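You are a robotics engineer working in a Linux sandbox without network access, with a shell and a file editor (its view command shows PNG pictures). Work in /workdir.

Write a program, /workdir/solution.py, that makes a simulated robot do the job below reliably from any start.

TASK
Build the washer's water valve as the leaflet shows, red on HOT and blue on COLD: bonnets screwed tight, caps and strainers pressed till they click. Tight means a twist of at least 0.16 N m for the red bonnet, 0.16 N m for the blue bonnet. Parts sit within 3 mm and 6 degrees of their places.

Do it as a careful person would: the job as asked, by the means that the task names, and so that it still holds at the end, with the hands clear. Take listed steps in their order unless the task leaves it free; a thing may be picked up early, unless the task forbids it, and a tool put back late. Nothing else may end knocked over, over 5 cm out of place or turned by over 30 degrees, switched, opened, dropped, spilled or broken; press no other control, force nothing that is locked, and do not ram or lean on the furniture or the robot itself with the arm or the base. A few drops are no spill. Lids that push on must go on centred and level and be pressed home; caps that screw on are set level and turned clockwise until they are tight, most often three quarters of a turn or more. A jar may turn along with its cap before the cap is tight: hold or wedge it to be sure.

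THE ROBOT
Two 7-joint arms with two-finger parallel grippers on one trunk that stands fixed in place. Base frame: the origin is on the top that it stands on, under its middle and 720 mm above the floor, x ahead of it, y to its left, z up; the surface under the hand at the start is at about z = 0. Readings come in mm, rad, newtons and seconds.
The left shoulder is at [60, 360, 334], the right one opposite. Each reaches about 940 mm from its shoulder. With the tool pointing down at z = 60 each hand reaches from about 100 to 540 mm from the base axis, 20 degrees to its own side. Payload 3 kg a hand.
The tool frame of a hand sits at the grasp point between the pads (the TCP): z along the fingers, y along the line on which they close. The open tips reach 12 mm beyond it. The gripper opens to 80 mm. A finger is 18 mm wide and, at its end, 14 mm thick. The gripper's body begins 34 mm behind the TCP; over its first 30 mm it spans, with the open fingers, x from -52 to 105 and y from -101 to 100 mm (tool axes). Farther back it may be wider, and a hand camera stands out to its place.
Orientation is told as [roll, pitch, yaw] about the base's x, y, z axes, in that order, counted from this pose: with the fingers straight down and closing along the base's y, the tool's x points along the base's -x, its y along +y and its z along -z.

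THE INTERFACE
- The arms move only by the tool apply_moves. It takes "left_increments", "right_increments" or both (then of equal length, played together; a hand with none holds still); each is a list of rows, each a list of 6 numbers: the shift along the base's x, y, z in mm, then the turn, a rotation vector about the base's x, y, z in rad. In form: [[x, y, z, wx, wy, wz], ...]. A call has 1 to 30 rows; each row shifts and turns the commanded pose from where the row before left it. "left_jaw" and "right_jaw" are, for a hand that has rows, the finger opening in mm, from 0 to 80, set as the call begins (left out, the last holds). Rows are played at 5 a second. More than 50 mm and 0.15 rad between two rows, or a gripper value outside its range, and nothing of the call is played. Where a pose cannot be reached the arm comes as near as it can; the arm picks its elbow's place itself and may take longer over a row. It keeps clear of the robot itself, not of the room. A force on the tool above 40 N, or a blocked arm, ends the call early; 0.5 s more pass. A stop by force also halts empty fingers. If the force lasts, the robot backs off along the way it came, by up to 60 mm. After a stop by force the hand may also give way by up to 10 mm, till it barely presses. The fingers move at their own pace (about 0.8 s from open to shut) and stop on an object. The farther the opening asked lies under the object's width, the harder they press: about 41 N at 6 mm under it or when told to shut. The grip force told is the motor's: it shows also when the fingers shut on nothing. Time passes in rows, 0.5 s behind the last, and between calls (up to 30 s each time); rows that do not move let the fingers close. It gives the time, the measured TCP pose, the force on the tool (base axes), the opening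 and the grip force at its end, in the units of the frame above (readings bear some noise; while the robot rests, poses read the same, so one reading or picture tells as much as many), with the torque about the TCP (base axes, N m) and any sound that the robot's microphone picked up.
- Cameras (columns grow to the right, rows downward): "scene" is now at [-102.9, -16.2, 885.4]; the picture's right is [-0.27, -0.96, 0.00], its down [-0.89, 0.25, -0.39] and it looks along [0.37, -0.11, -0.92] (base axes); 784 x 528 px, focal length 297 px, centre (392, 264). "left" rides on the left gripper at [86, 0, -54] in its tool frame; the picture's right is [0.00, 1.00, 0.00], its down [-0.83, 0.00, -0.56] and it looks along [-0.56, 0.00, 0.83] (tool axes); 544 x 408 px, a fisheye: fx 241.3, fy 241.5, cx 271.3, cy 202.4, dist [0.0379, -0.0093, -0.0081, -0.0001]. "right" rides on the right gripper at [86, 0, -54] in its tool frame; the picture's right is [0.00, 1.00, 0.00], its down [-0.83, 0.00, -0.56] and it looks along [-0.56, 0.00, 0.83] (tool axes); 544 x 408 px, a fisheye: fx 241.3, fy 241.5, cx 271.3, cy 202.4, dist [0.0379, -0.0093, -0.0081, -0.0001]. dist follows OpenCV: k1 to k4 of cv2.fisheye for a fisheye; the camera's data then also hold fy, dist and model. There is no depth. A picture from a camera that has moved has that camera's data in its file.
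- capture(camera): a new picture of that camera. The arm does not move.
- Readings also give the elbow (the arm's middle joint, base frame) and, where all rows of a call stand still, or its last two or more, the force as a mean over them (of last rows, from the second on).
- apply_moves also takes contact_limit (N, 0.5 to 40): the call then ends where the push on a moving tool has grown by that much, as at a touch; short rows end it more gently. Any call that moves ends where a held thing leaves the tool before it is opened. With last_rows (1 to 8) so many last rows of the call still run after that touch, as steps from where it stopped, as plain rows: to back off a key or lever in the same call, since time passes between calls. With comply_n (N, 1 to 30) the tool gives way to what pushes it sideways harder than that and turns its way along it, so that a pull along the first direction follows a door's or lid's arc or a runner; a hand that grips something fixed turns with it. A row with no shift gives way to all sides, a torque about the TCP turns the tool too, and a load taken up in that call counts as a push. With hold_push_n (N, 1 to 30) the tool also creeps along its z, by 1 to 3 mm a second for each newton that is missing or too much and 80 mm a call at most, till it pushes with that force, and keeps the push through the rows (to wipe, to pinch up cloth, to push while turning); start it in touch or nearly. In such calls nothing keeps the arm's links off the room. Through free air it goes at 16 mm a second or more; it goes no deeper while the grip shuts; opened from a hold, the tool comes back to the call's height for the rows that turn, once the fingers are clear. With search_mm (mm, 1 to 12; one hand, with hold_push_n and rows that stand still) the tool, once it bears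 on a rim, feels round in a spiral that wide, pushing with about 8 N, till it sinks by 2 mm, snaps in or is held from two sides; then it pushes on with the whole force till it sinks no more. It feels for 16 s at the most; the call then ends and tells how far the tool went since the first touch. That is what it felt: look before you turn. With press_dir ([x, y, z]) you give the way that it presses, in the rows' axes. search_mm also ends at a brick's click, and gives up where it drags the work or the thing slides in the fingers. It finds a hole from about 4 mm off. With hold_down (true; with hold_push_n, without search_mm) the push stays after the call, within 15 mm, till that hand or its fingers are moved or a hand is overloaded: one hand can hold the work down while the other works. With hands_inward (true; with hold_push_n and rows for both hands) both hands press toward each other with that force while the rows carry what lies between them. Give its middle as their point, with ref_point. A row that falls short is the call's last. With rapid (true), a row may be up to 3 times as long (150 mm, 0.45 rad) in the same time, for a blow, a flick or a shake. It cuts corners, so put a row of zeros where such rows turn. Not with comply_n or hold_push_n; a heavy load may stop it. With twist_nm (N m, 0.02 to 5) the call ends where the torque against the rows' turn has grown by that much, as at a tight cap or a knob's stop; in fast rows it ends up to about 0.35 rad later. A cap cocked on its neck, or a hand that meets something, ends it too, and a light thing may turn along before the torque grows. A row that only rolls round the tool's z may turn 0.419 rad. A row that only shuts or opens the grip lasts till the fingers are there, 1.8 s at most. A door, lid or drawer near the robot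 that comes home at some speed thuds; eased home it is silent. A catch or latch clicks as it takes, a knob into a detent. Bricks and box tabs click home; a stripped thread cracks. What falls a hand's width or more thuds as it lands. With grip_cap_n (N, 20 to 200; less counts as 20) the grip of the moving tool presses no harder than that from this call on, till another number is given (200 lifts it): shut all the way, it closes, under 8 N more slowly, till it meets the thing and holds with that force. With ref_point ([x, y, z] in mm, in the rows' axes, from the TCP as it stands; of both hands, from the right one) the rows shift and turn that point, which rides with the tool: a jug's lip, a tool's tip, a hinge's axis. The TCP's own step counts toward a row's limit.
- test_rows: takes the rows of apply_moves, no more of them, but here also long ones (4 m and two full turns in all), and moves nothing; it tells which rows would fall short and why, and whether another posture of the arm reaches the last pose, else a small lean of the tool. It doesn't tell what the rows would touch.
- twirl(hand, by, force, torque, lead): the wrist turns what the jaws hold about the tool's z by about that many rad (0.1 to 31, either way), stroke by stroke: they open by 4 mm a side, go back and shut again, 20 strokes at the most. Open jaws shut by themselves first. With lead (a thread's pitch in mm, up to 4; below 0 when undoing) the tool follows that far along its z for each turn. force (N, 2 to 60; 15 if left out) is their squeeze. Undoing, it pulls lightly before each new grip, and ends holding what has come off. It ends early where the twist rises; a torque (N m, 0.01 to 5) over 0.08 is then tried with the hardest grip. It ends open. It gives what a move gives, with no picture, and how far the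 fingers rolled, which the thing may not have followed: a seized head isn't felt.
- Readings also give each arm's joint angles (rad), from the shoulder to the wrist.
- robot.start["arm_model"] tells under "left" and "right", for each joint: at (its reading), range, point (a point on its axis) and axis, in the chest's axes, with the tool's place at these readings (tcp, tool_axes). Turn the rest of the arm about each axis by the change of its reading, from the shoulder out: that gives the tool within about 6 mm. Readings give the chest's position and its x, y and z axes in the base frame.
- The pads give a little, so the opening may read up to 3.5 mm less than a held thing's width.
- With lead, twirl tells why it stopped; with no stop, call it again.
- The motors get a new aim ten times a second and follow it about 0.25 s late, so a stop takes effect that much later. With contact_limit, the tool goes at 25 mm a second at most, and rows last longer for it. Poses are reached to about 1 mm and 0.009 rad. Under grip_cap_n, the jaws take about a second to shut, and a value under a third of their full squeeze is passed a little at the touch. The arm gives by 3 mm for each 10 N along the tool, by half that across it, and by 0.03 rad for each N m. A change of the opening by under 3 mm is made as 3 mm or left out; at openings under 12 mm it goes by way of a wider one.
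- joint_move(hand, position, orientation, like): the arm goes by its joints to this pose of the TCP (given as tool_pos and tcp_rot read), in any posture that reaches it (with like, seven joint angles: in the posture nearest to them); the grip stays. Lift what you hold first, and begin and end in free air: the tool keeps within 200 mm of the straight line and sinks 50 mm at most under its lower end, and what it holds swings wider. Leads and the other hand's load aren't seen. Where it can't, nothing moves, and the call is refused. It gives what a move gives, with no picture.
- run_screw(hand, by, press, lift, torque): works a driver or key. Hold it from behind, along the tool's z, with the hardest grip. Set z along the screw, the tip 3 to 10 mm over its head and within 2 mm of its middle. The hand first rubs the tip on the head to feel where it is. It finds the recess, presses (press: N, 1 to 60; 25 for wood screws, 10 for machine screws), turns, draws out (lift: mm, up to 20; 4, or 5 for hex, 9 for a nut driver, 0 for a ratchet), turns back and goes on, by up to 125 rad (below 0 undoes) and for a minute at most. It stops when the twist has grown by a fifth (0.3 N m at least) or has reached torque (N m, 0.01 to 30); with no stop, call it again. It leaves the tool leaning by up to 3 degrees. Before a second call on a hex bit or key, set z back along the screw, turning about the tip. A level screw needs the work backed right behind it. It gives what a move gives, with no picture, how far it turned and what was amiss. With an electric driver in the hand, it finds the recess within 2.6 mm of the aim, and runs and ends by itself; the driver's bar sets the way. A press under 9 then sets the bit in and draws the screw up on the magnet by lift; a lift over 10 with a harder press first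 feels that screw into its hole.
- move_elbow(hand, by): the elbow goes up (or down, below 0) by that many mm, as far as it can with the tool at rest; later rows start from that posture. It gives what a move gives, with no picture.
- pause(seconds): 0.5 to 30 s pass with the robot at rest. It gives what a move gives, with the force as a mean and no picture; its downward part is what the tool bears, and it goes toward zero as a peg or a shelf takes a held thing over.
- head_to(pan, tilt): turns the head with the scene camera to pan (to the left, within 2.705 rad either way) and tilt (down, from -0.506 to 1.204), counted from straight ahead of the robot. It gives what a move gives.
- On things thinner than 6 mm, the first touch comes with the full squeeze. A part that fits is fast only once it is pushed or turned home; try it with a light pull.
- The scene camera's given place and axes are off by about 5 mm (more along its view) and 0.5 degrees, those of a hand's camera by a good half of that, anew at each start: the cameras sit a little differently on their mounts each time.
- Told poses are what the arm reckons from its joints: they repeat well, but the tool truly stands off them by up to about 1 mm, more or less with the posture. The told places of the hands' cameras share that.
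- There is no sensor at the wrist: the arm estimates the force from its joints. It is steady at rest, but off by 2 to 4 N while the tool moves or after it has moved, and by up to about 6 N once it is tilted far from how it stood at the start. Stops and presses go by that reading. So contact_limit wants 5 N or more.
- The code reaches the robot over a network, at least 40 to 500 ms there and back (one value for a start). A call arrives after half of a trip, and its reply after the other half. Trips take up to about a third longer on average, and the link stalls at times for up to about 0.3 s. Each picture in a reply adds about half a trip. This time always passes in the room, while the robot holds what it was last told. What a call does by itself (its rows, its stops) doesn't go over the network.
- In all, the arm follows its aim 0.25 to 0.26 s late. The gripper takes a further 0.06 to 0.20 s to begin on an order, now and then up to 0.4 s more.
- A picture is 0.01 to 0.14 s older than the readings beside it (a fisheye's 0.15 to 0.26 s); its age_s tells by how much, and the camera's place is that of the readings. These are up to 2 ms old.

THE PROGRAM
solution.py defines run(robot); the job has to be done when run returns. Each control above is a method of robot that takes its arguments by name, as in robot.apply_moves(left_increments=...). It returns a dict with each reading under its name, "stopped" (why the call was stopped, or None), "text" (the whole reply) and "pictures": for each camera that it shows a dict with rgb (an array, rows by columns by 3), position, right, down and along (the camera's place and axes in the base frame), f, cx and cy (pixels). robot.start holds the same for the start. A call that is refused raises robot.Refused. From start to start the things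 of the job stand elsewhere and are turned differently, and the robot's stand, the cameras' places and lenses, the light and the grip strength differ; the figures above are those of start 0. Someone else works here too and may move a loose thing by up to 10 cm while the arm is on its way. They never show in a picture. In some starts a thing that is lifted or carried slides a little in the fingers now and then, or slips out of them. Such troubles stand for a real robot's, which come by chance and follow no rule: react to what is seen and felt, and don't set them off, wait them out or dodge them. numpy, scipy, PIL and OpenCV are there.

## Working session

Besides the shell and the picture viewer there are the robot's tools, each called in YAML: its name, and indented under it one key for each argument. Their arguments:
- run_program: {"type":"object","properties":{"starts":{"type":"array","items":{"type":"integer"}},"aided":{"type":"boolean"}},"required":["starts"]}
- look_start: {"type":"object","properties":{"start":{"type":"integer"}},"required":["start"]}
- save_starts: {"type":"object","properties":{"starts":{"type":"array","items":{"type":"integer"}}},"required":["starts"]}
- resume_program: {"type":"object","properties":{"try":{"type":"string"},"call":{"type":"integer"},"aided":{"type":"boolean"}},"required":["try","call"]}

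Start 0 reads:
clock: 0.0
left_tool_pos: [550.5, -102.0, 304.6]
left_tcp_rot: [0.0, 0.0, 0.0]
left_ft_force: [0.0, 0.0, 0.0]
left_torque: [0.0, 0.0, 0.0]
left_grip_width: 80.0
left_finger_force: 0.1
left_joint angles: [0.695, 0.408, 0.072, 1.578, -0.031, 1.155, 0.775]
left_elbow: [210.9, 227.0, 591.0]
right_tool_pos: [395.6, -408.8, 344.0]
right_tcp_rot: [0.0, -0.002, 0.0]
right_ft_force: [0.0, 0.0, 0.0]
right_torque: [0.0, 0.0, 0.0]
right_grip_width: 80.0
right_finger_force: 0.0
right_joint angles: [-0.131, -0.675, -0.012, 2.667, -0.009, 1.15, -0.138]
right_elbow: [-72.1, -344.0, 632.0]
chest position: [-0.2, 0.2, 334.0]
chest axes: [[1.0, -0.0002, 0.0], [0.0002, 1.0, 0.0], [0.0, 0.0, 1.0]]
head pan, tilt: [-0.278, 1.173]
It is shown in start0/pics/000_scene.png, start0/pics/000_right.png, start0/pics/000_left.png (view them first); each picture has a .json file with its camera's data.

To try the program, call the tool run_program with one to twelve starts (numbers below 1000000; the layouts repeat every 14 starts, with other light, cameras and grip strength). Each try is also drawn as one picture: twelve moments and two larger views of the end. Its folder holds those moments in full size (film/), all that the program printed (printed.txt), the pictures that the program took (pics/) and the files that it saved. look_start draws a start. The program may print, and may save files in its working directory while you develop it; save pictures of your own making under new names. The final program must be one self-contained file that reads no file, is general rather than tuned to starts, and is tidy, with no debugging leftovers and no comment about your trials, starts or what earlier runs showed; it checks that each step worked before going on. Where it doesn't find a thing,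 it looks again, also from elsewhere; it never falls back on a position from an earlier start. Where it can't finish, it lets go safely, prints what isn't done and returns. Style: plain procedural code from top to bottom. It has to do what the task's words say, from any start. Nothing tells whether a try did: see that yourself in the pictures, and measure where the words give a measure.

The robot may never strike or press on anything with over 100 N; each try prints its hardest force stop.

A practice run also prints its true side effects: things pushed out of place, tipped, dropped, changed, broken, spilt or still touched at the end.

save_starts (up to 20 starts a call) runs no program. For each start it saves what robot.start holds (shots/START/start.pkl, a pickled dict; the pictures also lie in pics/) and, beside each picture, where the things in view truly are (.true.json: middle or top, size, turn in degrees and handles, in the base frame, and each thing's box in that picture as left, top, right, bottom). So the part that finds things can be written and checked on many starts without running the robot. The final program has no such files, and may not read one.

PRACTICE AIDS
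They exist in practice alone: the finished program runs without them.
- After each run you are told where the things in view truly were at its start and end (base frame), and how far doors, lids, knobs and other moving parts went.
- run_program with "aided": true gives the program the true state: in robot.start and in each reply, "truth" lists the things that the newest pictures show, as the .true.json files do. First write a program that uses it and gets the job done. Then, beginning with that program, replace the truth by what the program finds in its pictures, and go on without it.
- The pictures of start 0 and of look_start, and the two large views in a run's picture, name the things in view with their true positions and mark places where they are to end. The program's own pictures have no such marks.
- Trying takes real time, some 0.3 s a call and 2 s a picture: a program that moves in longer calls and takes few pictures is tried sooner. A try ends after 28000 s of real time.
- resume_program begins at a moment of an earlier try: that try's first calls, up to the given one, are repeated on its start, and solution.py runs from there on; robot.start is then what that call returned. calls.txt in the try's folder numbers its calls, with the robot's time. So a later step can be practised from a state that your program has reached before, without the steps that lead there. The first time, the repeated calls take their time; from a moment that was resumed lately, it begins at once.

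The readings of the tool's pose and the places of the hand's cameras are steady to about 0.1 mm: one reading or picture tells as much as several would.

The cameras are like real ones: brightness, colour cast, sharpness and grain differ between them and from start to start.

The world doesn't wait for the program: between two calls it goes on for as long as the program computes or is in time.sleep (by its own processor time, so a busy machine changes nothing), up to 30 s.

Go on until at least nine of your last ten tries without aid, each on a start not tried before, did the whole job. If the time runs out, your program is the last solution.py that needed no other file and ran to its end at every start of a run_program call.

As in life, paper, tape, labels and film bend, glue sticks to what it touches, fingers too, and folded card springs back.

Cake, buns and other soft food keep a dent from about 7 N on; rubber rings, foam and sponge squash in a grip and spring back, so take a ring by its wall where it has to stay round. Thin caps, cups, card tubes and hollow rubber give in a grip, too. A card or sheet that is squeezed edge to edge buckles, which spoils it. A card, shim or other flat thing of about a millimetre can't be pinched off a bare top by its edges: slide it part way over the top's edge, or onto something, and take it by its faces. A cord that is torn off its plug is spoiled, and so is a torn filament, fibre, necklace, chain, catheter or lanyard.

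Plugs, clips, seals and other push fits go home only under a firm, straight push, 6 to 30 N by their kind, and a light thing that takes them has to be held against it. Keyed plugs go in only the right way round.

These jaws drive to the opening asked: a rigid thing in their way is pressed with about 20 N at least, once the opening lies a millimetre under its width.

```bash
cd /workdir; ls -laR . | head -50; cat start0/pics/*.json; nproc; free -g; python3 -c "import cv2, scipy, numpy; print(cv2.__version__, scipy.__version__, numpy.__version__)"; pip list 2>/dev/null
```

```text
.:
total 16
drwxr-xr-x  4 agent agent 4096 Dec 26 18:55 .
drwxr-xr-x 22 root  root  4096 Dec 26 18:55 ..
drwxr-xr-x  2 agent agent 4096 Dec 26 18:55 pics
drwxr-xr-x  3 agent agent 4096 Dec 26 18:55 start0

./pics:
total 8
drwxr-xr-x 2 agent agent 4096 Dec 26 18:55 .
drwxr-xr-x 4 agent agent 4096 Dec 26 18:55 ..

./start0:
total 12
drwxr-xr-x 3 agent agent 4096 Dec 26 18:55 .
drwxr-xr-x 4 agent agent 4096 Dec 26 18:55 ..
drwxr-xr-x 2 agent agent 4096 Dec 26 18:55 pics

./start0/pics:
total 1160
drwxr-xr-x 2 agent agent   4096 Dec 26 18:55 .
drwxr-xr-x 3 agent agent   4096 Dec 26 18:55 ..
-rw-r--r-- 1 agent agent    271 Jan  1  1970 000_left.json
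-rw-r--r-- 1 agent agent 302499 Jan  1  1970 000_left.png
-rw-r--r-- 1 agent agent    268 Jan  1  1970 000_right.json
-rw-r--r-- 1 agent agent 334813 Jan  1  1970 000_right.png
-rw-r--r-- 1 agent agent    197 Jan  1  1970 000_scene.json
-rw-r--r-- 1 agent agent 527481 Jan  1  1970 000_scene.png
{"position": [464.0, -101.6, 358.6], "right": [-0.0003, 1.0, -0.0004], "down": [0.8272, 0.0004, 0.5619], "along": [0.5619, -0.0002, -0.8272], "f": 241.3, "cx": 271.3, "cy": 202.4, "fy": 241.5, "dist": [0.0379, -0.0093, -0.0081, -0.0001], "model": "fisheye", "age_s": 0.2}{"position": [308.9, -408.4, 398.7], "right": [0.0001, 1.0, -0.0], "down": [0.8264, -0.0001, 0.563], "along": [0.563, -0.0001, -0.8264], "f": 241.3, "cx": 271.3, "cy": 202.4, "fy": 241.5, "dist": [0.0379, -0.0093, -0.0081, -0.0001], "model": "fisheye", "age_s": 0.237}{"position": [-102.9, -16.2, 885.4], "right": [-0.2739, -0.9617, 0.0], "down": [-0.8864, 0.2525, -0.3881], "along": [0.3732, -0.1063, -0.9216], "f": 296.6, "cx": 392.0, "cy": 264.0, "age_s": 0.027}2
               total        used        free      shared  buff/cache   available
Mem:               3           0           3           0           0           3
Swap:              0           0           0
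4.12.0 1.16.1 2.3.5
```

View /workdir/start0/pics/000_scene.png

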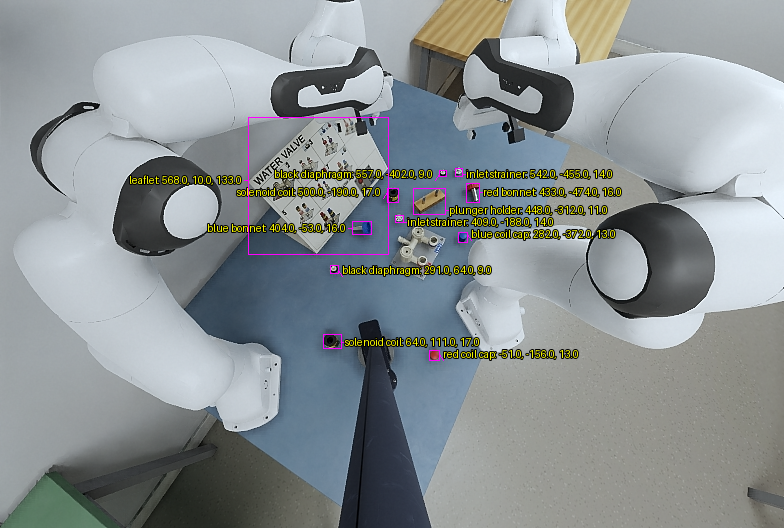

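View /workdir/start0/pics/000_right.png

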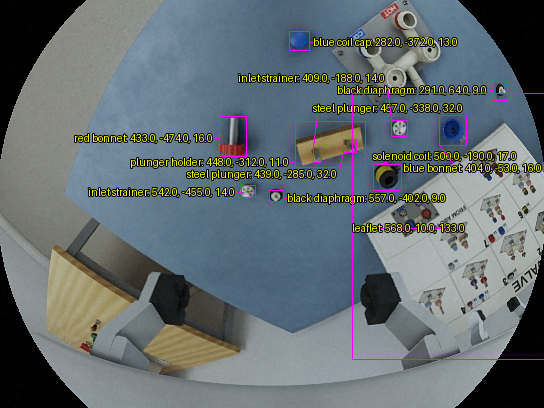

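View /workdir/start0/pics/000_left.png

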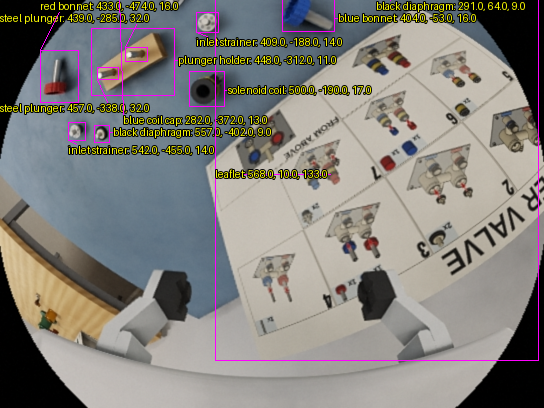

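save_starts:
  starts: [0,1,2,3,4,5,6,7,8,9,10,11,12,13]

```text
shots/0: start.pkl, pics/000_scene.true.json, pics/000_right.true.json, pics/000_left.true.json
shots/1: start.pkl, pics/000_scene.true.json, pics/000_right.true.json, pics/000_left.true.json
shots/2: start.pkl, pics/000_scene.true.json, pics/000_right.true.json, pics/000_left.true.json
shots/3: start.pkl, pics/000_scene.true.json, pics/000_right.true.json, pics/000_left.true.json
shots/4: start.pkl, pics/000_scene.true.json, pics/000_right.true.json, pics/000_left.true.json
shots/5: start.pkl, pics/000_scene.true.json, pics/000_right.true.json, pics/000_left.true.json
shots/6: start.pkl, pics/000_scene.true.json, pics/000_right.true.json, pics/000_left.true.json
shots/7: start.pkl, pics/000_scene.true.json, pics/000_right.true.json, pics/000_left.true.json
shots/8: start.pkl, pics/000_scene.true.json, pics/000_right.true.json, pics/000_left.true.json
shots/9: start.pkl, pics/000_scene.true.json, pics/000_right.true.json, pics/000_left.true.json
shots/10: start.pkl, pics/000_scene.true.json, pics/000_right.true.json, pics/000_left.true.json
shots/11: start.pkl, pics/000_scene.true.json, pics/000_right.true.json, pics/000_left.true.json
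shots/12: start.pkl, pics/000_scene.true.json, pics/000_right.true.json, pics/000_left.true.json
shots/13: start.pkl, pics/000_scene.true.json, pics/000_right.true.json, pics/000_left.true.json
```

```bash
cd /workdir; ls -R shots/0; cat shots/0/pics/000_scene.true.json; echo; cat shots/0/pics/000_right.true.json; python3 -c "
import pickle
d=pickle.load(open('shots/0/start.pkl','rb'))
for k,v in d.items():
    if k=='pictures':
        for c,p in v.items(): print(c,{a:(b if a!='rgb' else b.shape) for a,b in p.items()})
    else: print(k,':',v)
"
```

```text
shots/0:
pics
start.pkl

shots/0/pics:
000_left.json
000_left.png
000_left.true.json
000_right.json
000_right.png
000_right.true.json
000_scene.json
000_scene.png
000_scene.true.json
{"time_s": 0.0, "things": [{"name": "black diaphragm", "centre": [291.0, 64.0, 9.0], "size": [26.0, 26.0, 18.0], "yaw": 116.0, "tilt": 0, "foot_top_z": [0.0, 18.0], "box": [330, 265, 338, 273]}, {"name": "steel plunger", "centre": [439.0, -285.0, 32.0], "size": [10.0, 10.0, 52.0], "yaw": -71.0, "tilt": 0, "foot_top_z": [6.0, 58.0]}, {"name": "solenoid coil", "centre": [64.0, 111.0, 17.0], "size": [36.0, 49.0, 34.0], "yaw": 143.0, "tilt": 0, "foot_top_z": [0.0, 34.0], "box": [323, 334, 341, 348]}, {"name": "black diaphragm", "centre": [557.0, -402.0, 9.0], "size": [26.0, 26.0, 18.0], "yaw": 101.0, "tilt": 0, "foot_top_z": [0.0, 18.0], "box": [439, 170, 446, 176]}, {"name": "steel plunger", "centre": [457.0, -338.0, 32.0], "size": [10.0, 10.0, 52.0], "yaw": -71.0, "tilt": 0, "foot_top_z": [6.0, 58.0]}, {"name": "solenoid coil", "centre": [500.0, -190.0, 17.0], "size": [36.0, 49.0, 34.0], "yaw": 43.0, "tilt": 0, "foot_top_z": [0.0, 34.0], "box": [387, 188, 398, 202]}, {"name": "red bonnet", "centre": [433.0, -474.0, 16.0], "size": [43.0,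 43.0, 60.0], "yaw": 176.0, "tilt": 107, "foot_top_z": [-13.0, 46.0], "box": [466, 183, 479, 202]}, {"name": "red coil cap", "centre": [-51.0, -156.0, 13.0], "size": [26.0, 26.0, 26.0], "yaw": -168.0, "tilt": 0, "foot_top_z": [0.0, 26.0], "box": [429, 350, 439, 360]}, {"name": "inlet strainer", "centre": [409.0, -188.0, 14.0], "size": [25.0, 25.0, 28.0], "yaw": 11.0, "tilt": 0, "foot_top_z": [0.0, 28.0], "box": [395, 215, 403, 222]}, {"name": "blue bonnet", "centre": [404.0, -53.0, 16.0], "size": [43.0, 43.0, 60.0], "yaw": 71.0, "tilt": 107, "foot_top_z": [-13.0, 46.0], "box": [352, 221, 371, 234]}, {"name": "blue coil cap", "centre": [282.0, -372.0, 13.0], "size": [26.0, 26.0, 26.0], "yaw": -149.0, "tilt": 0, "foot_top_z": [0.0, 26.0], "box": [458, 232, 467, 242]}, {"name": "inlet strainer", "centre": [542.0, -455.0, 14.0], "size": [25.0, 25.0, 28.0], "yaw": -135.0, "tilt": 0, "foot_top_z": [0.0, 28.0], "box": [455, 168, 462, 176]}, {"name": "leaflet", "centre": [568.0, 10.0, 133.0], "size": [420.0, 193.0, 265.0], "yaw": -49.0, "tilt": 0, "foot_top_z": [0.0, 265.0], "box": [248, 117, 388, 254]}, {"name": "plunger holder", "centre": [448.0, -312.0, 11.0], "size": [110.0, 40.0, 22.0], "yaw": -71.0, "tilt": 0, "foot_top_z": [0.0, 22.0], "box": [413, 188, 445, 214]}]}
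{"time_s": 0.0, "things": [{"name": "black diaphragm", "centre": [291.0, 64.0, 9.0], "size": [26.0, 26.0, 18.0], "yaw": 116.0, "tilt": 0, "foot_top_z": [0.0, 18.0], "box": [493, 81, 507, 100]}, {"name": "steel plunger", "centre": [439.0, -285.0, 32.0], "size": [10.0, 10.0, 52.0], "yaw": -71.0, "tilt": 0, "foot_top_z": [6.0, 58.0], "box": [343, 139, 356, 152]}, {"name": "solenoid coil", "centre": [64.0, 111.0, 17.0], "size": [36.0, 49.0, 34.0], "yaw": 143.0, "tilt": 0, "foot_top_z": [0.0, 34.0]}, {"name": "black diaphragm", "centre": [557.0, -402.0, 9.0], "size": [26.0, 26.0, 18.0], "yaw": 101.0, "tilt": 0, "foot_top_z": [0.0, 18.0], "box": [269, 190, 283, 201]}, {"name": "steel plunger", "centre": [457.0, -338.0, 32.0], "size": [10.0, 10.0, 52.0], "yaw": -71.0, "tilt": 0, "foot_top_z": [6.0, 58.0], "box": [313, 147, 321, 162]}, {"name": "solenoid coil", "centre": [500.0, -190.0, 17.0], "size": [36.0, 49.0, 34.0], "yaw": 43.0, "tilt": 0, "foot_top_z": [0.0, 34.0], "box": [373, 164, 401, 190]}, {"name": "red bonnet", "centre": [433.0, -474.0, 16.0], "size": [43.0, 43.0, 60.0], "yaw": 176.0, "tilt": 107, "foot_top_z": [-13.0, 46.0], "box": [219, 116, 246, 156]}, {"name": "red coil cap", "centre": [-51.0, -156.0, 13.0], "size": [26.0, 26.0, 26.0], "yaw": -168.0, "tilt": 0, "foot_top_z": [0.0, 26.0]}, {"name": "inlet strainer", "centre": [409.0, -188.0, 14.0], "size": [25.0, 25.0, 28.0], "yaw": 11.0, "tilt": 0, "foot_top_z": [0.0, 28.0], "box": [391, 120, 407, 136]}, {"name": "blue bonnet", "centre": [404.0, -53.0, 16.0], "size": [43.0, 43.0, 60.0], "yaw": 71.0, "tilt": 107, "foot_top_z": [-13.0, 46.0], "box": [439, 115, 466, 145]}, {"name": "blue coil cap", "centre": [282.0, -372.0, 13.0], "size": [26.0, 26.0, 26.0], "yaw": -149.0, "tilt": 0, "foot_top_z": [0.0, 26.0], "box":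 [289, 31, 309, 50]}, {"name": "inlet strainer", "centre": [542.0, -455.0, 14.0], "size": [25.0, 25.0, 28.0], "yaw": -135.0, "tilt": 0, "foot_top_z": [0.0, 28.0], "box": [241, 185, 255, 197]}, {"name": "leaflet", "centre": [568.0, 10.0, 133.0], "size": [420.0, 193.0, 265.0], "yaw": -49.0, "tilt": 0, "foot_top_z": [0.0, 265.0], "box": [352, 93, 544, 359]}, {"name": "plunger holder", "centre": [448.0, -312.0, 11.0], "size": [110.0, 40.0, 22.0], "yaw": -71.0, "tilt": 0, "foot_top_z": [0.0, 22.0], "box": [295, 121, 365, 167]}]}stopped : None
text : clock: 0.0
left_tool_pos: [550.5, -102.0, 304.6]
left_tcp_rot: [0.0, 0.0, 0.0]
left_ft_force: [0.0, 0.0, 0.0]
left_torque: [0.0, 0.0, 0.0]
left_grip_width: 80.0
left_finger_force: 0.1
left_joint angles: [0.695, 0.408, 0.072, 1.578, -0.031, 1.155, 0.775]
left_elbow: [210.9, 227.0, 591.0]
right_tool_pos: [395.6, -408.8, 344.0]
right_tcp_rot: [0.0, -0.002, 0.0]
right_ft_force: [0.0, 0.0, 0.0]
right_torque: [0.0, 0.0, 0.0]
right_grip_width: 80.0
right_finger_force: 0.0
right_joint angles: [-0.131, -0.675, -0.012, 2.667, -0.009, 1.15, -0.138]
right_elbow: [-72.1, -344.0, 632.0]
chest position: [-0.2, 0.2, 334.0]
chest axes: [[1.0, -0.0002, 0.0], [0.0002, 1.0, 0.0], [0.0, 0.0, 1.0]]
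head pan, tilt: [-0.278, 1.173]
clock : 0.0
left_tool_pos : [550.5, -102.0, 304.6]
left_tcp_rot : [0.0, 0.0, 0.0]
left_ft_force : [0.0, 0.0, 0.0]
left_torque : [0.0, 0.0, 0.0]
left_grip_width : 80.0
left_finger_force : 0.1
left_joint angles : [0.695, 0.408, 0.072, 1.578, -0.031, 1.155, 0.775]
left_elbow : [210.9, 227.0, 591.0]
right_tool_pos : [395.6, -408.8, 344.0]
right_tcp_rot : [0.0, -0.002, 0.0]
right_ft_force : [0.0, 0.0, 0.0]
right_torque : [0.0, 0.0, 0.0]
right_grip_width : 80.0
right_finger_force : 0.0
right_joint angles : [-0.131, -0.675, -0.012, 2.667, -0.009, 1.15, -0.138]
right_elbow : [-72.1, -344.0, 632.0]
chest position : [-0.2, 0.2, 334.0]
chest axes : [[1.0, -0.0002, 0.0], [0.0002, 1.0, 0.0], [0.0, 0.0, 1.0]]
head pan, tilt : [-0.278, 1.173]
scene {'position': array([-102.9,  -16.2,  885.4]), 'right': array([-0.2739, -0.9617,  0.    ]), 'down': array([-0.8864,  0.2525, -0.3881]), 'along': array([ 0.3732, -0.1063, -0.9216]), 'f': 296.6, 'cx': 392.0, 'cy': 264.0, 'age_s': 0.027, 'rgb': (528, 784, 3)}
right {'position': array([ 308.9, -408.4,  398.7]), 'right': array([ 1.e-04,  1.e+00, -0.e+00]), 'down': array([ 8.264e-01, -1.000e-04,  5.630e-01]), 'along': array([ 5.630e-01, -1.000e-04, -8.264e-01]), 'f': 241.3, 'cx': 271.3, 'cy': 202.4, 'fy': 241.5, 'dist': array([ 0.0379, -0.0093, -0.0081, -0.0001]), 'model': 'fisheye', 'age_s': 0.237, 'rgb': (408, 544, 3)}
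left {'position': array([ 464. , -101.6,  358.6]), 'right': array([-3.e-04,  1.e+00, -4.e-04]), 'down': array([8.272e-01, 4.000e-04, 5.619e-01]), 'along': array([ 5.619e-01, -2.000e-04, -8.272e-01]), 'f': 241.3, 'cx': 271.3, 'cy': 202.4, 'fy': 241.5, 'dist': array([ 0.0379, -0.0093, -0.0081, -0.0001]), 'model': 'fisheye', 'age_s': 0.2, 'rgb': (408, 544, 3)}
arm_model : {'left': {'at': [0.69516, 0.40911, 0.07173, 1.5783, -0.03107, 1.15523, 0.77405], 'range': [[-2.86234, 2.86234], [-1.72788, 1.72788], [-2.86234, 2.86234], [0.10472, 3.03687], [-2.86234, 2.86234], [-0.57596, 3.12414], [-3.64774, 2.07694]], 'point': [[60.0, 360.0, 0.0], [60.0, 360.0, 0.0], [156.5, 279.5, 290.0], [210.7, 226.6, 257.2], [487.6, -40.3, 177.7], [487.6, -40.3, 177.7], [550.6, -101.8, 70.7]], 'axis': [[0.0, 0.0, -1.0], [0.6405, 0.768, 0.0], [-0.3055, 0.2548, -0.9175], [0.6894, 0.7238, -0.0285], [-0.6545, 0.6393, 0.4037], [0.6987, 0.7154, -0.0002], [0.0001, 0.0002, 1.0]], 'slides': [False, False, False, False, False, False, False], 'tcp': [550.6, -101.8, -29.3], 'tool_axes': [[-1.0, -0.0005, 0.0001], [-0.0005, 1.0, -0.0002], [-0.0001, -0.0002, -1.0]]}, 'right': {'at': [-0.1309, -0.67597, -0.01239, 2.66599, -0.00803, 1.15017, -0.13736], 'range': [[-2.86234, 2.86234], [-1.72788, 1.72788], [-2.86234, 2.86234], [0.10472, 3.03687], [-2.86234, 2.86234], [-0.57596, 3.12414], [-3.64774, 2.07694]], 'point': [[60.0, -360.0, 0.0], [60.0, -360.0, 0.0], [-136.0, -334.2, 246.6], [-72.3, -343.6, 298.2], [308.3, -396.8, 217.1], [308.3, -396.8, 217.1], [395.6, -408.8, 110.3]], 'axis': [[0.0, 0.0, 1.0], [0.1305, 0.9914, 0.0], [-0.6202, 0.0817, 0.7802], [0.1401, 0.9901, 0.0077], [0.9048, -0.1248, -0.4072], [0.1368, 0.9906, 0.0004], [0.0013, 0.0002, -1.0]], 'slides': [False, False, False, False, False, False, False], 'tcp':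 [395.7, -408.8, 10.3], 'tool_axes': [[-1.0, -0.0001, -0.0013], [-0.0001, 1.0, 0.0002], [0.0013, 0.0002, -1.0]]}}
```

```bash
cd /workdir; python3 -c "
import json,pickle
from PIL import Image
for s in range(14):
    d=pickle.load(open(f'shots/{s}/start.pkl','rb'))
    print('START',s,d['left_tool_pos'],d['left_tcp_rot'],d['right_tool_pos'],d['right_tcp_rot'],d['head pan, tilt'],d['chest position'], d['pictures']['scene']['position'])
    seen={}
    for c in ['scene','left','right']:
        for t in json.load(open(f'shots/{s}/pics/000_{c}.true.json'))['things']:
            seen[(t['name'],tuple(t['centre']))]=t
    for k in sorted(seen): 
        t=seen[k]; print('   ',t['name'],t['centre'],t['size'],t['yaw'],t['tilt'])
W=Image.new('RGB',(784*3,528*2))
for i in range(6): W.paste(Image.open(f'shots/{i}/pics/000_scene.png'),((i%3)*784,(i//3)*528))
W.save('m0.png')
W=Image.new('RGB',(784*3,528*3))
for i in range(8): W.paste(Image.open(f'shots/{i+6}/pics/000_scene.png'),((i%3)*784,(i//3)*528))
W.save('m1.png')
" | sed 's/\.0//g'
```

```text
START 0 [550.5, -102, 304.6] [0, 0, 0] [395.6, -408.8, 344] [0, -002, 0] [-0.278, 1.173] [-0.2, 0.2, 334] [-102.9  -16.2  885.4]
    black diaphragm [291, 64, 9] [26, 26, 18] 116 0
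    black diaphragm [557, -402, 9] [26, 26, 18] 101 0
    blue bonnet [404, -53, 16] [43, 43, 60] 71 107
    blue coil cap [282, -372, 13] [26, 26, 26] -149 0
    inlet strainer [409, -188, 14] [25, 25, 28] 11 0
    inlet strainer [542, -455, 14] [25, 25, 28] -135 0
    leaflet [568, 10, 133] [420, 193, 265] -49 0
    plunger holder [448, -312, 11] [110, 40, 22] -71 0
    red bonnet [433, -474, 16] [43, 43, 60] 176 107
    red coil cap [-51, -156, 13] [26, 26, 26] -168 0
    solenoid coil [64, 111, 17] [36, 49, 34] 143 0
    solenoid coil [500, -190, 17] [36, 49, 34] 43 0
    steel plunger [439, -285, 32] [10, 10, 52] -71 0
    steel plunger [457, -338, 32] [10, 10, 52] -71 0
START 1 [512.6, -76.2, 365.3] [0, 0, 0] [426, -526, 308.2] [0, 0, 0] [-0.354, 179] [-0.1, -0, 333.9] [-97.9 -23.  891.3]
    black diaphragm [400, -85, 9] [26, 26, 18] -67 0
    black diaphragm [565, -236, 9] [26, 26, 18] -162 0
    blue bonnet [124, -231, 16] [43, 43, 60] 153 107
    blue coil cap [625, -398, 13] [26, 26, 26] -140 0
    inlet strainer [145, 0, 14] [25, 25, 28] 170 0
    inlet strainer [602, -468, 14] [25, 25, 28] 118 0
    leaflet [543, 15, 133] [420, 193, 265] -49 0
    plunger holder [389, -380, 11] [110, 40, 22] -43 0
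    red bonnet [342, -487, 16] [43, 43, 60] 177 107
    red coil cap [114, -128, 13] [26, 26, 26] -97 0
    solenoid coil [251, -370, 17] [36, 49, 34] -74 0
    solenoid coil [529, -351, 17] [36, 49, 34] 140 0
    steel plunger [368, -361, 32] [10, 10, 52] -43 0
    steel plunger [409, -399, 32] [10, 10, 52] -43 0
START 2 [460.3, 451.9, 365] [0, 0, 0] [484.8, -6.6, 327.8] [-002, 002, 002] [0.19, 1.143] [0.2, -0.1, 333.9] [-99.6  11.6 887.2]
    black diaphragm [58, -131, 9] [26, 26, 18] -154 0
    black diaphragm [334, 119, 9] [26, 26, 18] -174 0
    blue bonnet [373, 351, 16] [43, 43, 60] 176 107
    blue coil cap [155, -58, 13] [26, 26, 26] 15 0
    inlet strainer [328, 18, 14] [25, 25, 28] -25 0
    inlet strainer [485, 401, 14] [25, 25, 28] -129 0
    leaflet [600, 59, 133] [420, 193, 265] -140 0
    red bonnet [260, -11, 16] [43, 43, 60] 98 107
    red coil cap [623, 438, 13] [26, 26, 26] -123 0
    solenoid coil [205, 384, 17] [36, 49, 34] -105 0
    solenoid coil [543, 276, 17] [36, 49, 34] -162 0
    steel plunger [158, 123, 32] [10, 10, 52] -151 0
START 3 [525.9, -58.9, 292.5] [0, 0, 0] [368.5, -421.1, 287.4] [0, 0, 0] [-0.531, 196] [0.1, -0.1, 333.9] [-103.9  -32.9  890.2]
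    black diaphragm [295, 10, 9] [26, 26, 18] 167 0
    black diaphragm [350, -365, 9] [26, 26, 18] -18 0
    blue bonnet [45, -162, 16] [43, 43, 60] -149 107
    blue coil cap [269, -552, 13] [26, 26, 26] 74 0
    inlet strainer [141, -265, 14] [25, 25, 28] 69 0
    inlet strainer [422, -311, 14] [25, 25, 28] -113 0
    leaflet [603, -57, 133] [420, 193, 265] -32 0
    plunger holder [490, -254, 11] [110, 40, 22] -12 0
    red bonnet [531, -519, 16] [43, 43, 60] -38 107
    red coil cap [155, -138, 13] [26, 26, 26] -91 0
    solenoid coil [183, 0, 17] [36, 49, 34] 175 0
    solenoid coil [635, -428, 17] [36, 49, 34] 180 0
    steel plunger [462, -249, 32] [10, 10, 52] -12 0
    steel plunger [517, -260, 32] [10, 10, 52] -12 0
START 4 [528.8, -83.6, 316.4] [-004, 0, 002] [366, -405.7, 347.7] [0, 002, 0] [-0.496, 1.121] [0, -0.1, 333.9] [-104.4  -30.   888.7]
    black diaphragm [100, -44, 9] [26, 26, 18] -173 0
    black diaphragm [603, -425, 9] [26, 26, 18] 23 0
    blue bonnet [141, 112, 16] [43, 43, 60] 38 107
    blue coil cap [442, -496, 13] [26, 26, 26] -151 0
    inlet strainer [179, -316, 14] [25, 25, 28] 141 0
    inlet strainer [230, -369, 14] [25, 25, 28] 85 0
    leaflet [552, 8, 133] [420, 193, 265] -40 0
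    plunger holder [478, -335, 11] [110, 40, 22] -9 0
    red bonnet [261, -521, 16] [43, 43, 60] -90 107
    red coil cap [302, -98, 13] [26, 26, 26] 52 0
    solenoid coil [253, 52, 17] [36, 49, 34] 0 0
    solenoid coil [430, -103, 17] [36, 49, 34] -144 0
    steel plunger [450, -331, 32] [10, 10, 52] -9 0
    steel plunger [505, -339, 32] [10, 10, 52] -9 0
START 5 [521.1, 31.6, 283.5] [0, 0, -002] [444.7, -448.5, 337.6] [0, 0, 0] [-0.33, 189] [0.2, -0.2, 334.1] [-98.  -21.2 890.7]
    black diaphragm [169, 48, 9] [26, 26, 18] -45 0
    black diaphragm [665, -274, 9] [26, 26, 18] 87 0
    blue bonnet [238, 100, 16] [43, 43, 60] 33 107
    blue coil cap [373, -363, 13] [26, 26, 26] -84 0
    inlet strainer [95, -45, 14] [25, 25, 28] 121 0
    inlet strainer [514, -326, 14] [25, 25, 28] 44 0
    leaflet [558, 2, 133] [420, 193, 265] -29 0
    plunger holder [430, -320, 11] [110, 40, 22] -39 0
    red bonnet [431, -497, 16] [43, 43, 60] -67 107
    red coil cap [333, -115, 13] [26, 26, 26] -164 0
    solenoid coil [247, -38, 17] [36, 49, 34] 111 0
    solenoid coil [421, -178, 17] [36, 49, 34] 107 0
    steel plunger [409, -302, 32] [10, 10, 52] -39 0
    steel plunger [452, -338, 32] [10, 10, 52] -39 0
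START 6 [395.8, 540.6, 307.4] [0, 0, 0] [513.7, 2.5, 319.3] [-004, 0, 002] [0.48, 1.141] [-0.3, 0, 333.9] [-105.3   28.4  887.3]
    black diaphragm [395, 98, 9] [26, 26, 18] 113 0
    black diaphragm [451, 266, 9] [26, 26, 18] -8 0
    blue bonnet [634, 345, 16] [43, 43, 60] -19 107
    blue coil cap [-93, 175, 13] [26, 26, 26] 71 0
    inlet strainer [50, -75, 14] [25, 25, 28] -106 0
    inlet strainer [218, 262, 14] [25, 25, 28] 173 0
    leaflet [568, -8, 133] [420, 193, 265] -144 0
    red bonnet [73, 218, 16] [43, 43, 60] 76 107
    red coil cap [390, 418, 13] [26, 26, 26] 3 0
    solenoid coil [374, 340, 17] [36, 49, 34] 98 0
    solenoid coil [516, 402, 17] [36, 49, 34] -87 0
    steel plunger [93, 58, 32] [10, 10, 52] -162 0
    steel plunger [146, 74, 32] [10, 10, 52] -162 0
START 7 [553.6, -81, 329.4] [002, 0, -002] [437.5, -456.3, 340.8] [-002, -002, 0] [-04, 1.129] [0, -0, 334] [-97.4  -2.5 888.1]
    black diaphragm [96, -107, 9] [26, 26, 18] 16 0
    black diaphragm [478, -342, 9] [26, 26, 18] 119 0
    blue bonnet [244, -29, 16] [43, 43, 60] -103 107
    blue coil cap [120, -191, 13] [26, 26, 26] 29 0
    inlet strainer [274, -87, 14] [25, 25, 28] -132 0
    inlet strainer [308, -323, 14] [25, 25, 28] 55 0
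    leaflet [499, 28, 133] [420, 193, 265] -43 0
    plunger holder [407, -406, 11] [110, 40, 22] -63 0
    red bonnet [653, -357, 16] [43, 43, 60] -75 107
    red coil cap [176, -264, 13] [26, 26, 26] 41 0
    solenoid coil [140, 137, 17] [36, 49, 34] 110 0
    solenoid coil [353, -97, 17] [36, 49, 34] 162 0
    steel plunger [395, -381, 32] [10, 10, 52] -63 0
    steel plunger [420, -431, 32] [10, 10, 52] -63 0
START 8 [535.4, -0.8, 363.7] [0, 0, 0] [313.7, -432.5, 336.2] [002, 0, 0] [-0.227, 191] [0, 0, 334] [-96.4 -14.7 890.5]
    black diaphragm [243, -9, 9] [26, 26, 18] 79 0
    black diaphragm [337, -101, 9] [26, 26, 18] 15 0
    blue bonnet [140, -82, 16] [43, 43, 60] 71 107
    blue coil cap [558, -227, 13] [26, 26, 26] -96 0
    inlet strainer [107, 43, 14] [25, 25, 28] 60 0
    inlet strainer [668, -292, 14] [25, 25, 28] 3 0
    leaflet [577, -17, 133] [420, 193, 265] -47 0
    plunger holder [442, -199, 11] [110, 40, 22] -37 0
    red bonnet [585, -424, 16] [43, 43, 60] -2 107
    red coil cap [290, -61, 13] [26, 26, 26] 66 0
    solenoid coil [153, 106, 17] [36, 49, 34] -163 0
    solenoid coil [293, -401, 17] [36, 49, 34] 91 0
    steel plunger [420, -183, 32] [10, 10, 52] -37 0
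    steel plunger [465, -216, 32] [10, 10, 52] -37 0
START 9 [412.4, 384.7, 356.7] [001, 0, 0] [579.1, -4.8, 352.7] [0, 0, 0] [0.276, 1.136] [-0, 0.1, 333.9] [-100.3   16.9  887.7]
    black diaphragm [28, -114, 9] [26, 26, 18] 79 0
    black diaphragm [605, 310, 9] [26, 26, 18] -116 0
    blue bonnet [501, 252, 16] [43, 43, 60] 89 107
    blue coil cap [415, 159, 13] [26, 26, 26] 154 0
    inlet strainer [338, -99, 14] [25, 25, 28] 175 0
    inlet strainer [353, 440, 14] [25, 25, 28] -152 0
    leaflet [572, 41, 133] [420, 193, 265] -143 0
    red bonnet [351, 80, 16] [43, 43, 60] 171 107
    red coil cap [379, 353, 13] [26, 26, 26] -146 0
    solenoid coil [207, 286, 17] [36, 49, 34] -61 0
    solenoid coil [426, 286, 17] [36, 49, 34] 118 0
    steel plunger [199, -20, 32] [10, 10, 52] -149 0
    steel plunger [246, 9, 32] [10, 10, 52] -149 0
START 10 [519.4, -49.3, 359.6] [0, 0, 0] [368.2, -392.8, 291.8] [-002, 0, 002] [-0.394, 1.107] [-0, 0.1, 334] [-100.7  -24.6  889.6]
    black diaphragm [127, -35, 9] [26, 26, 18] 54 0
    black diaphragm [293, -398, 9] [26, 26, 18] 152 0
    blue bonnet [307, -8, 16] [43, 43, 60] 35 107
    blue coil cap [346, -374, 13] [26, 26, 26] -70 0
    inlet strainer [13, -172, 14] [25, 25, 28] -34 0
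    inlet strainer [161, -222, 14] [25, 25, 28] 42 0
    leaflet [517, 39, 133] [420, 193, 265] -53 0
    plunger holder [444, -365, 11] [110, 40, 22] -54 0
    red bonnet [375, -122, 16] [43, 43, 60] 84 107
    red coil cap [190, -327, 13] [26, 26, 26] 61 0
    solenoid coil [456, -206, 17] [36, 49, 34] -88 0
    solenoid coil [566, -424, 17] [36, 49, 34] 19 0
    steel plunger [428, -343, 32] [10, 10, 52] -54 0
    steel plunger [461, -388, 32] [10, 10, 52] -54 0
START 11 [581, -51.1, 338.1] [-002, -002, 0] [694.6, -359.6, 240.8] [0, 0, 002] [-0.103, 1.152] [0.1, -0, 333.9] [-99.5  -6.3 886.7]
    black diaphragm [258, 45, 9] [26, 26, 18] -151 0
    black diaphragm [560, -262, 9] [26, 26, 18] 152 0
    blue bonnet [27, 153, 16] [43, 43, 60] -44 107
    inlet strainer [106, 0, 14] [25, 25, 28] -130 0
    inlet strainer [440, -357, 14] [25, 25, 28] -111 0
    leaflet [553, 9, 133] [420, 193, 265] -51 0
    plunger holder [431, -177, 11] [110, 40, 22] -67 0
    red bonnet [442, -508, 16] [43, 43, 60] -100 107
    red coil cap [363, -99, 13] [26, 26, 26] 20 0
    solenoid coil [88, -234, 17] [36, 49, 34] 11 0
    solenoid coil [348, -353, 17] [36, 49, 34] 20 0
    steel plunger [420, -151, 32] [10, 10, 52] -67 0
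    steel plunger [443, -202, 32] [10, 10, 52] -67 0
START 12 [638.8, -10.6, 361.2] [0, 0, 0] [407, -534.1, 258.2] [002, 0, 0] [-0.449, 1.152] [0.2, -0.1, 333.8] [-105.1  -26.5  886.7]
    black diaphragm [395, 37, 9] [26, 26, 18] -114 0
    black diaphragm [452, -470, 9] [26, 26, 18] 64 0
    blue bonnet [177, 145, 16] [43, 43, 60] -66 107
    blue coil cap [129, -226, 13] [26, 26, 26] 161 0
    inlet strainer [99, -157, 14] [25, 25, 28] -60 0
    inlet strainer [367, 198, 14] [25, 25, 28] -136 0
    leaflet [561, -112, 133] [420, 193, 265] -96 0
    plunger holder [240, -339, 11] [110, 40, 22] -77 0
    red bonnet [247, -512, 16] [43, 43, 60] -123 107
    red coil cap [351, -199, 13] [26, 26, 26] 110 0
    solenoid coil [157, -9, 17] [36, 49, 34] -21 0
    solenoid coil [405, -397, 17] [36, 49, 34] 3 0
    steel plunger [233, -312, 32] [10, 10, 52] -77 0
    steel plunger [246, -366, 32] [10, 10, 52] -77 0
START 13 [514.2, 19.8, 307.8] [0, 001, 0] [383.9, -500.1, 302.5] [0, 0, 0] [-0.155, 1.161] [-0.1, -0, 334] [-100.5   -9.3  886.2]
    black diaphragm [192, -110, 9] [26, 26, 18] -18 0
    black diaphragm [425, -129, 9] [26, 26, 18] 147 0
    blue bonnet [196, 60, 16] [43, 43, 60] 62 107
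    blue coil cap [400, -183, 13] [26, 26, 26] -129 0
    inlet strainer [97, 22, 14] [25, 25, 28] 160 0
    inlet strainer [493, -418, 14] [25, 25, 28] 140 0
    leaflet [558, -43, 133] [420, 193, 265] -39 0
    plunger holder [339, -387, 11] [110, 40, 22] -29 0
    red bonnet [425, -278, 16] [43, 43, 60] -156 107
    red coil cap [381, -81, 13] [26, 26, 26] 85 0
    solenoid coil [199, -328, 17] [36, 49, 34] -125 0
    solenoid coil [292, -28, 17] [36, 49, 34] -113 0
    steel plunger [314, -373, 32] [10, 10, 52] -29 0
    steel plunger [363, -401, 32] [10, 10, 52] -29 0
```

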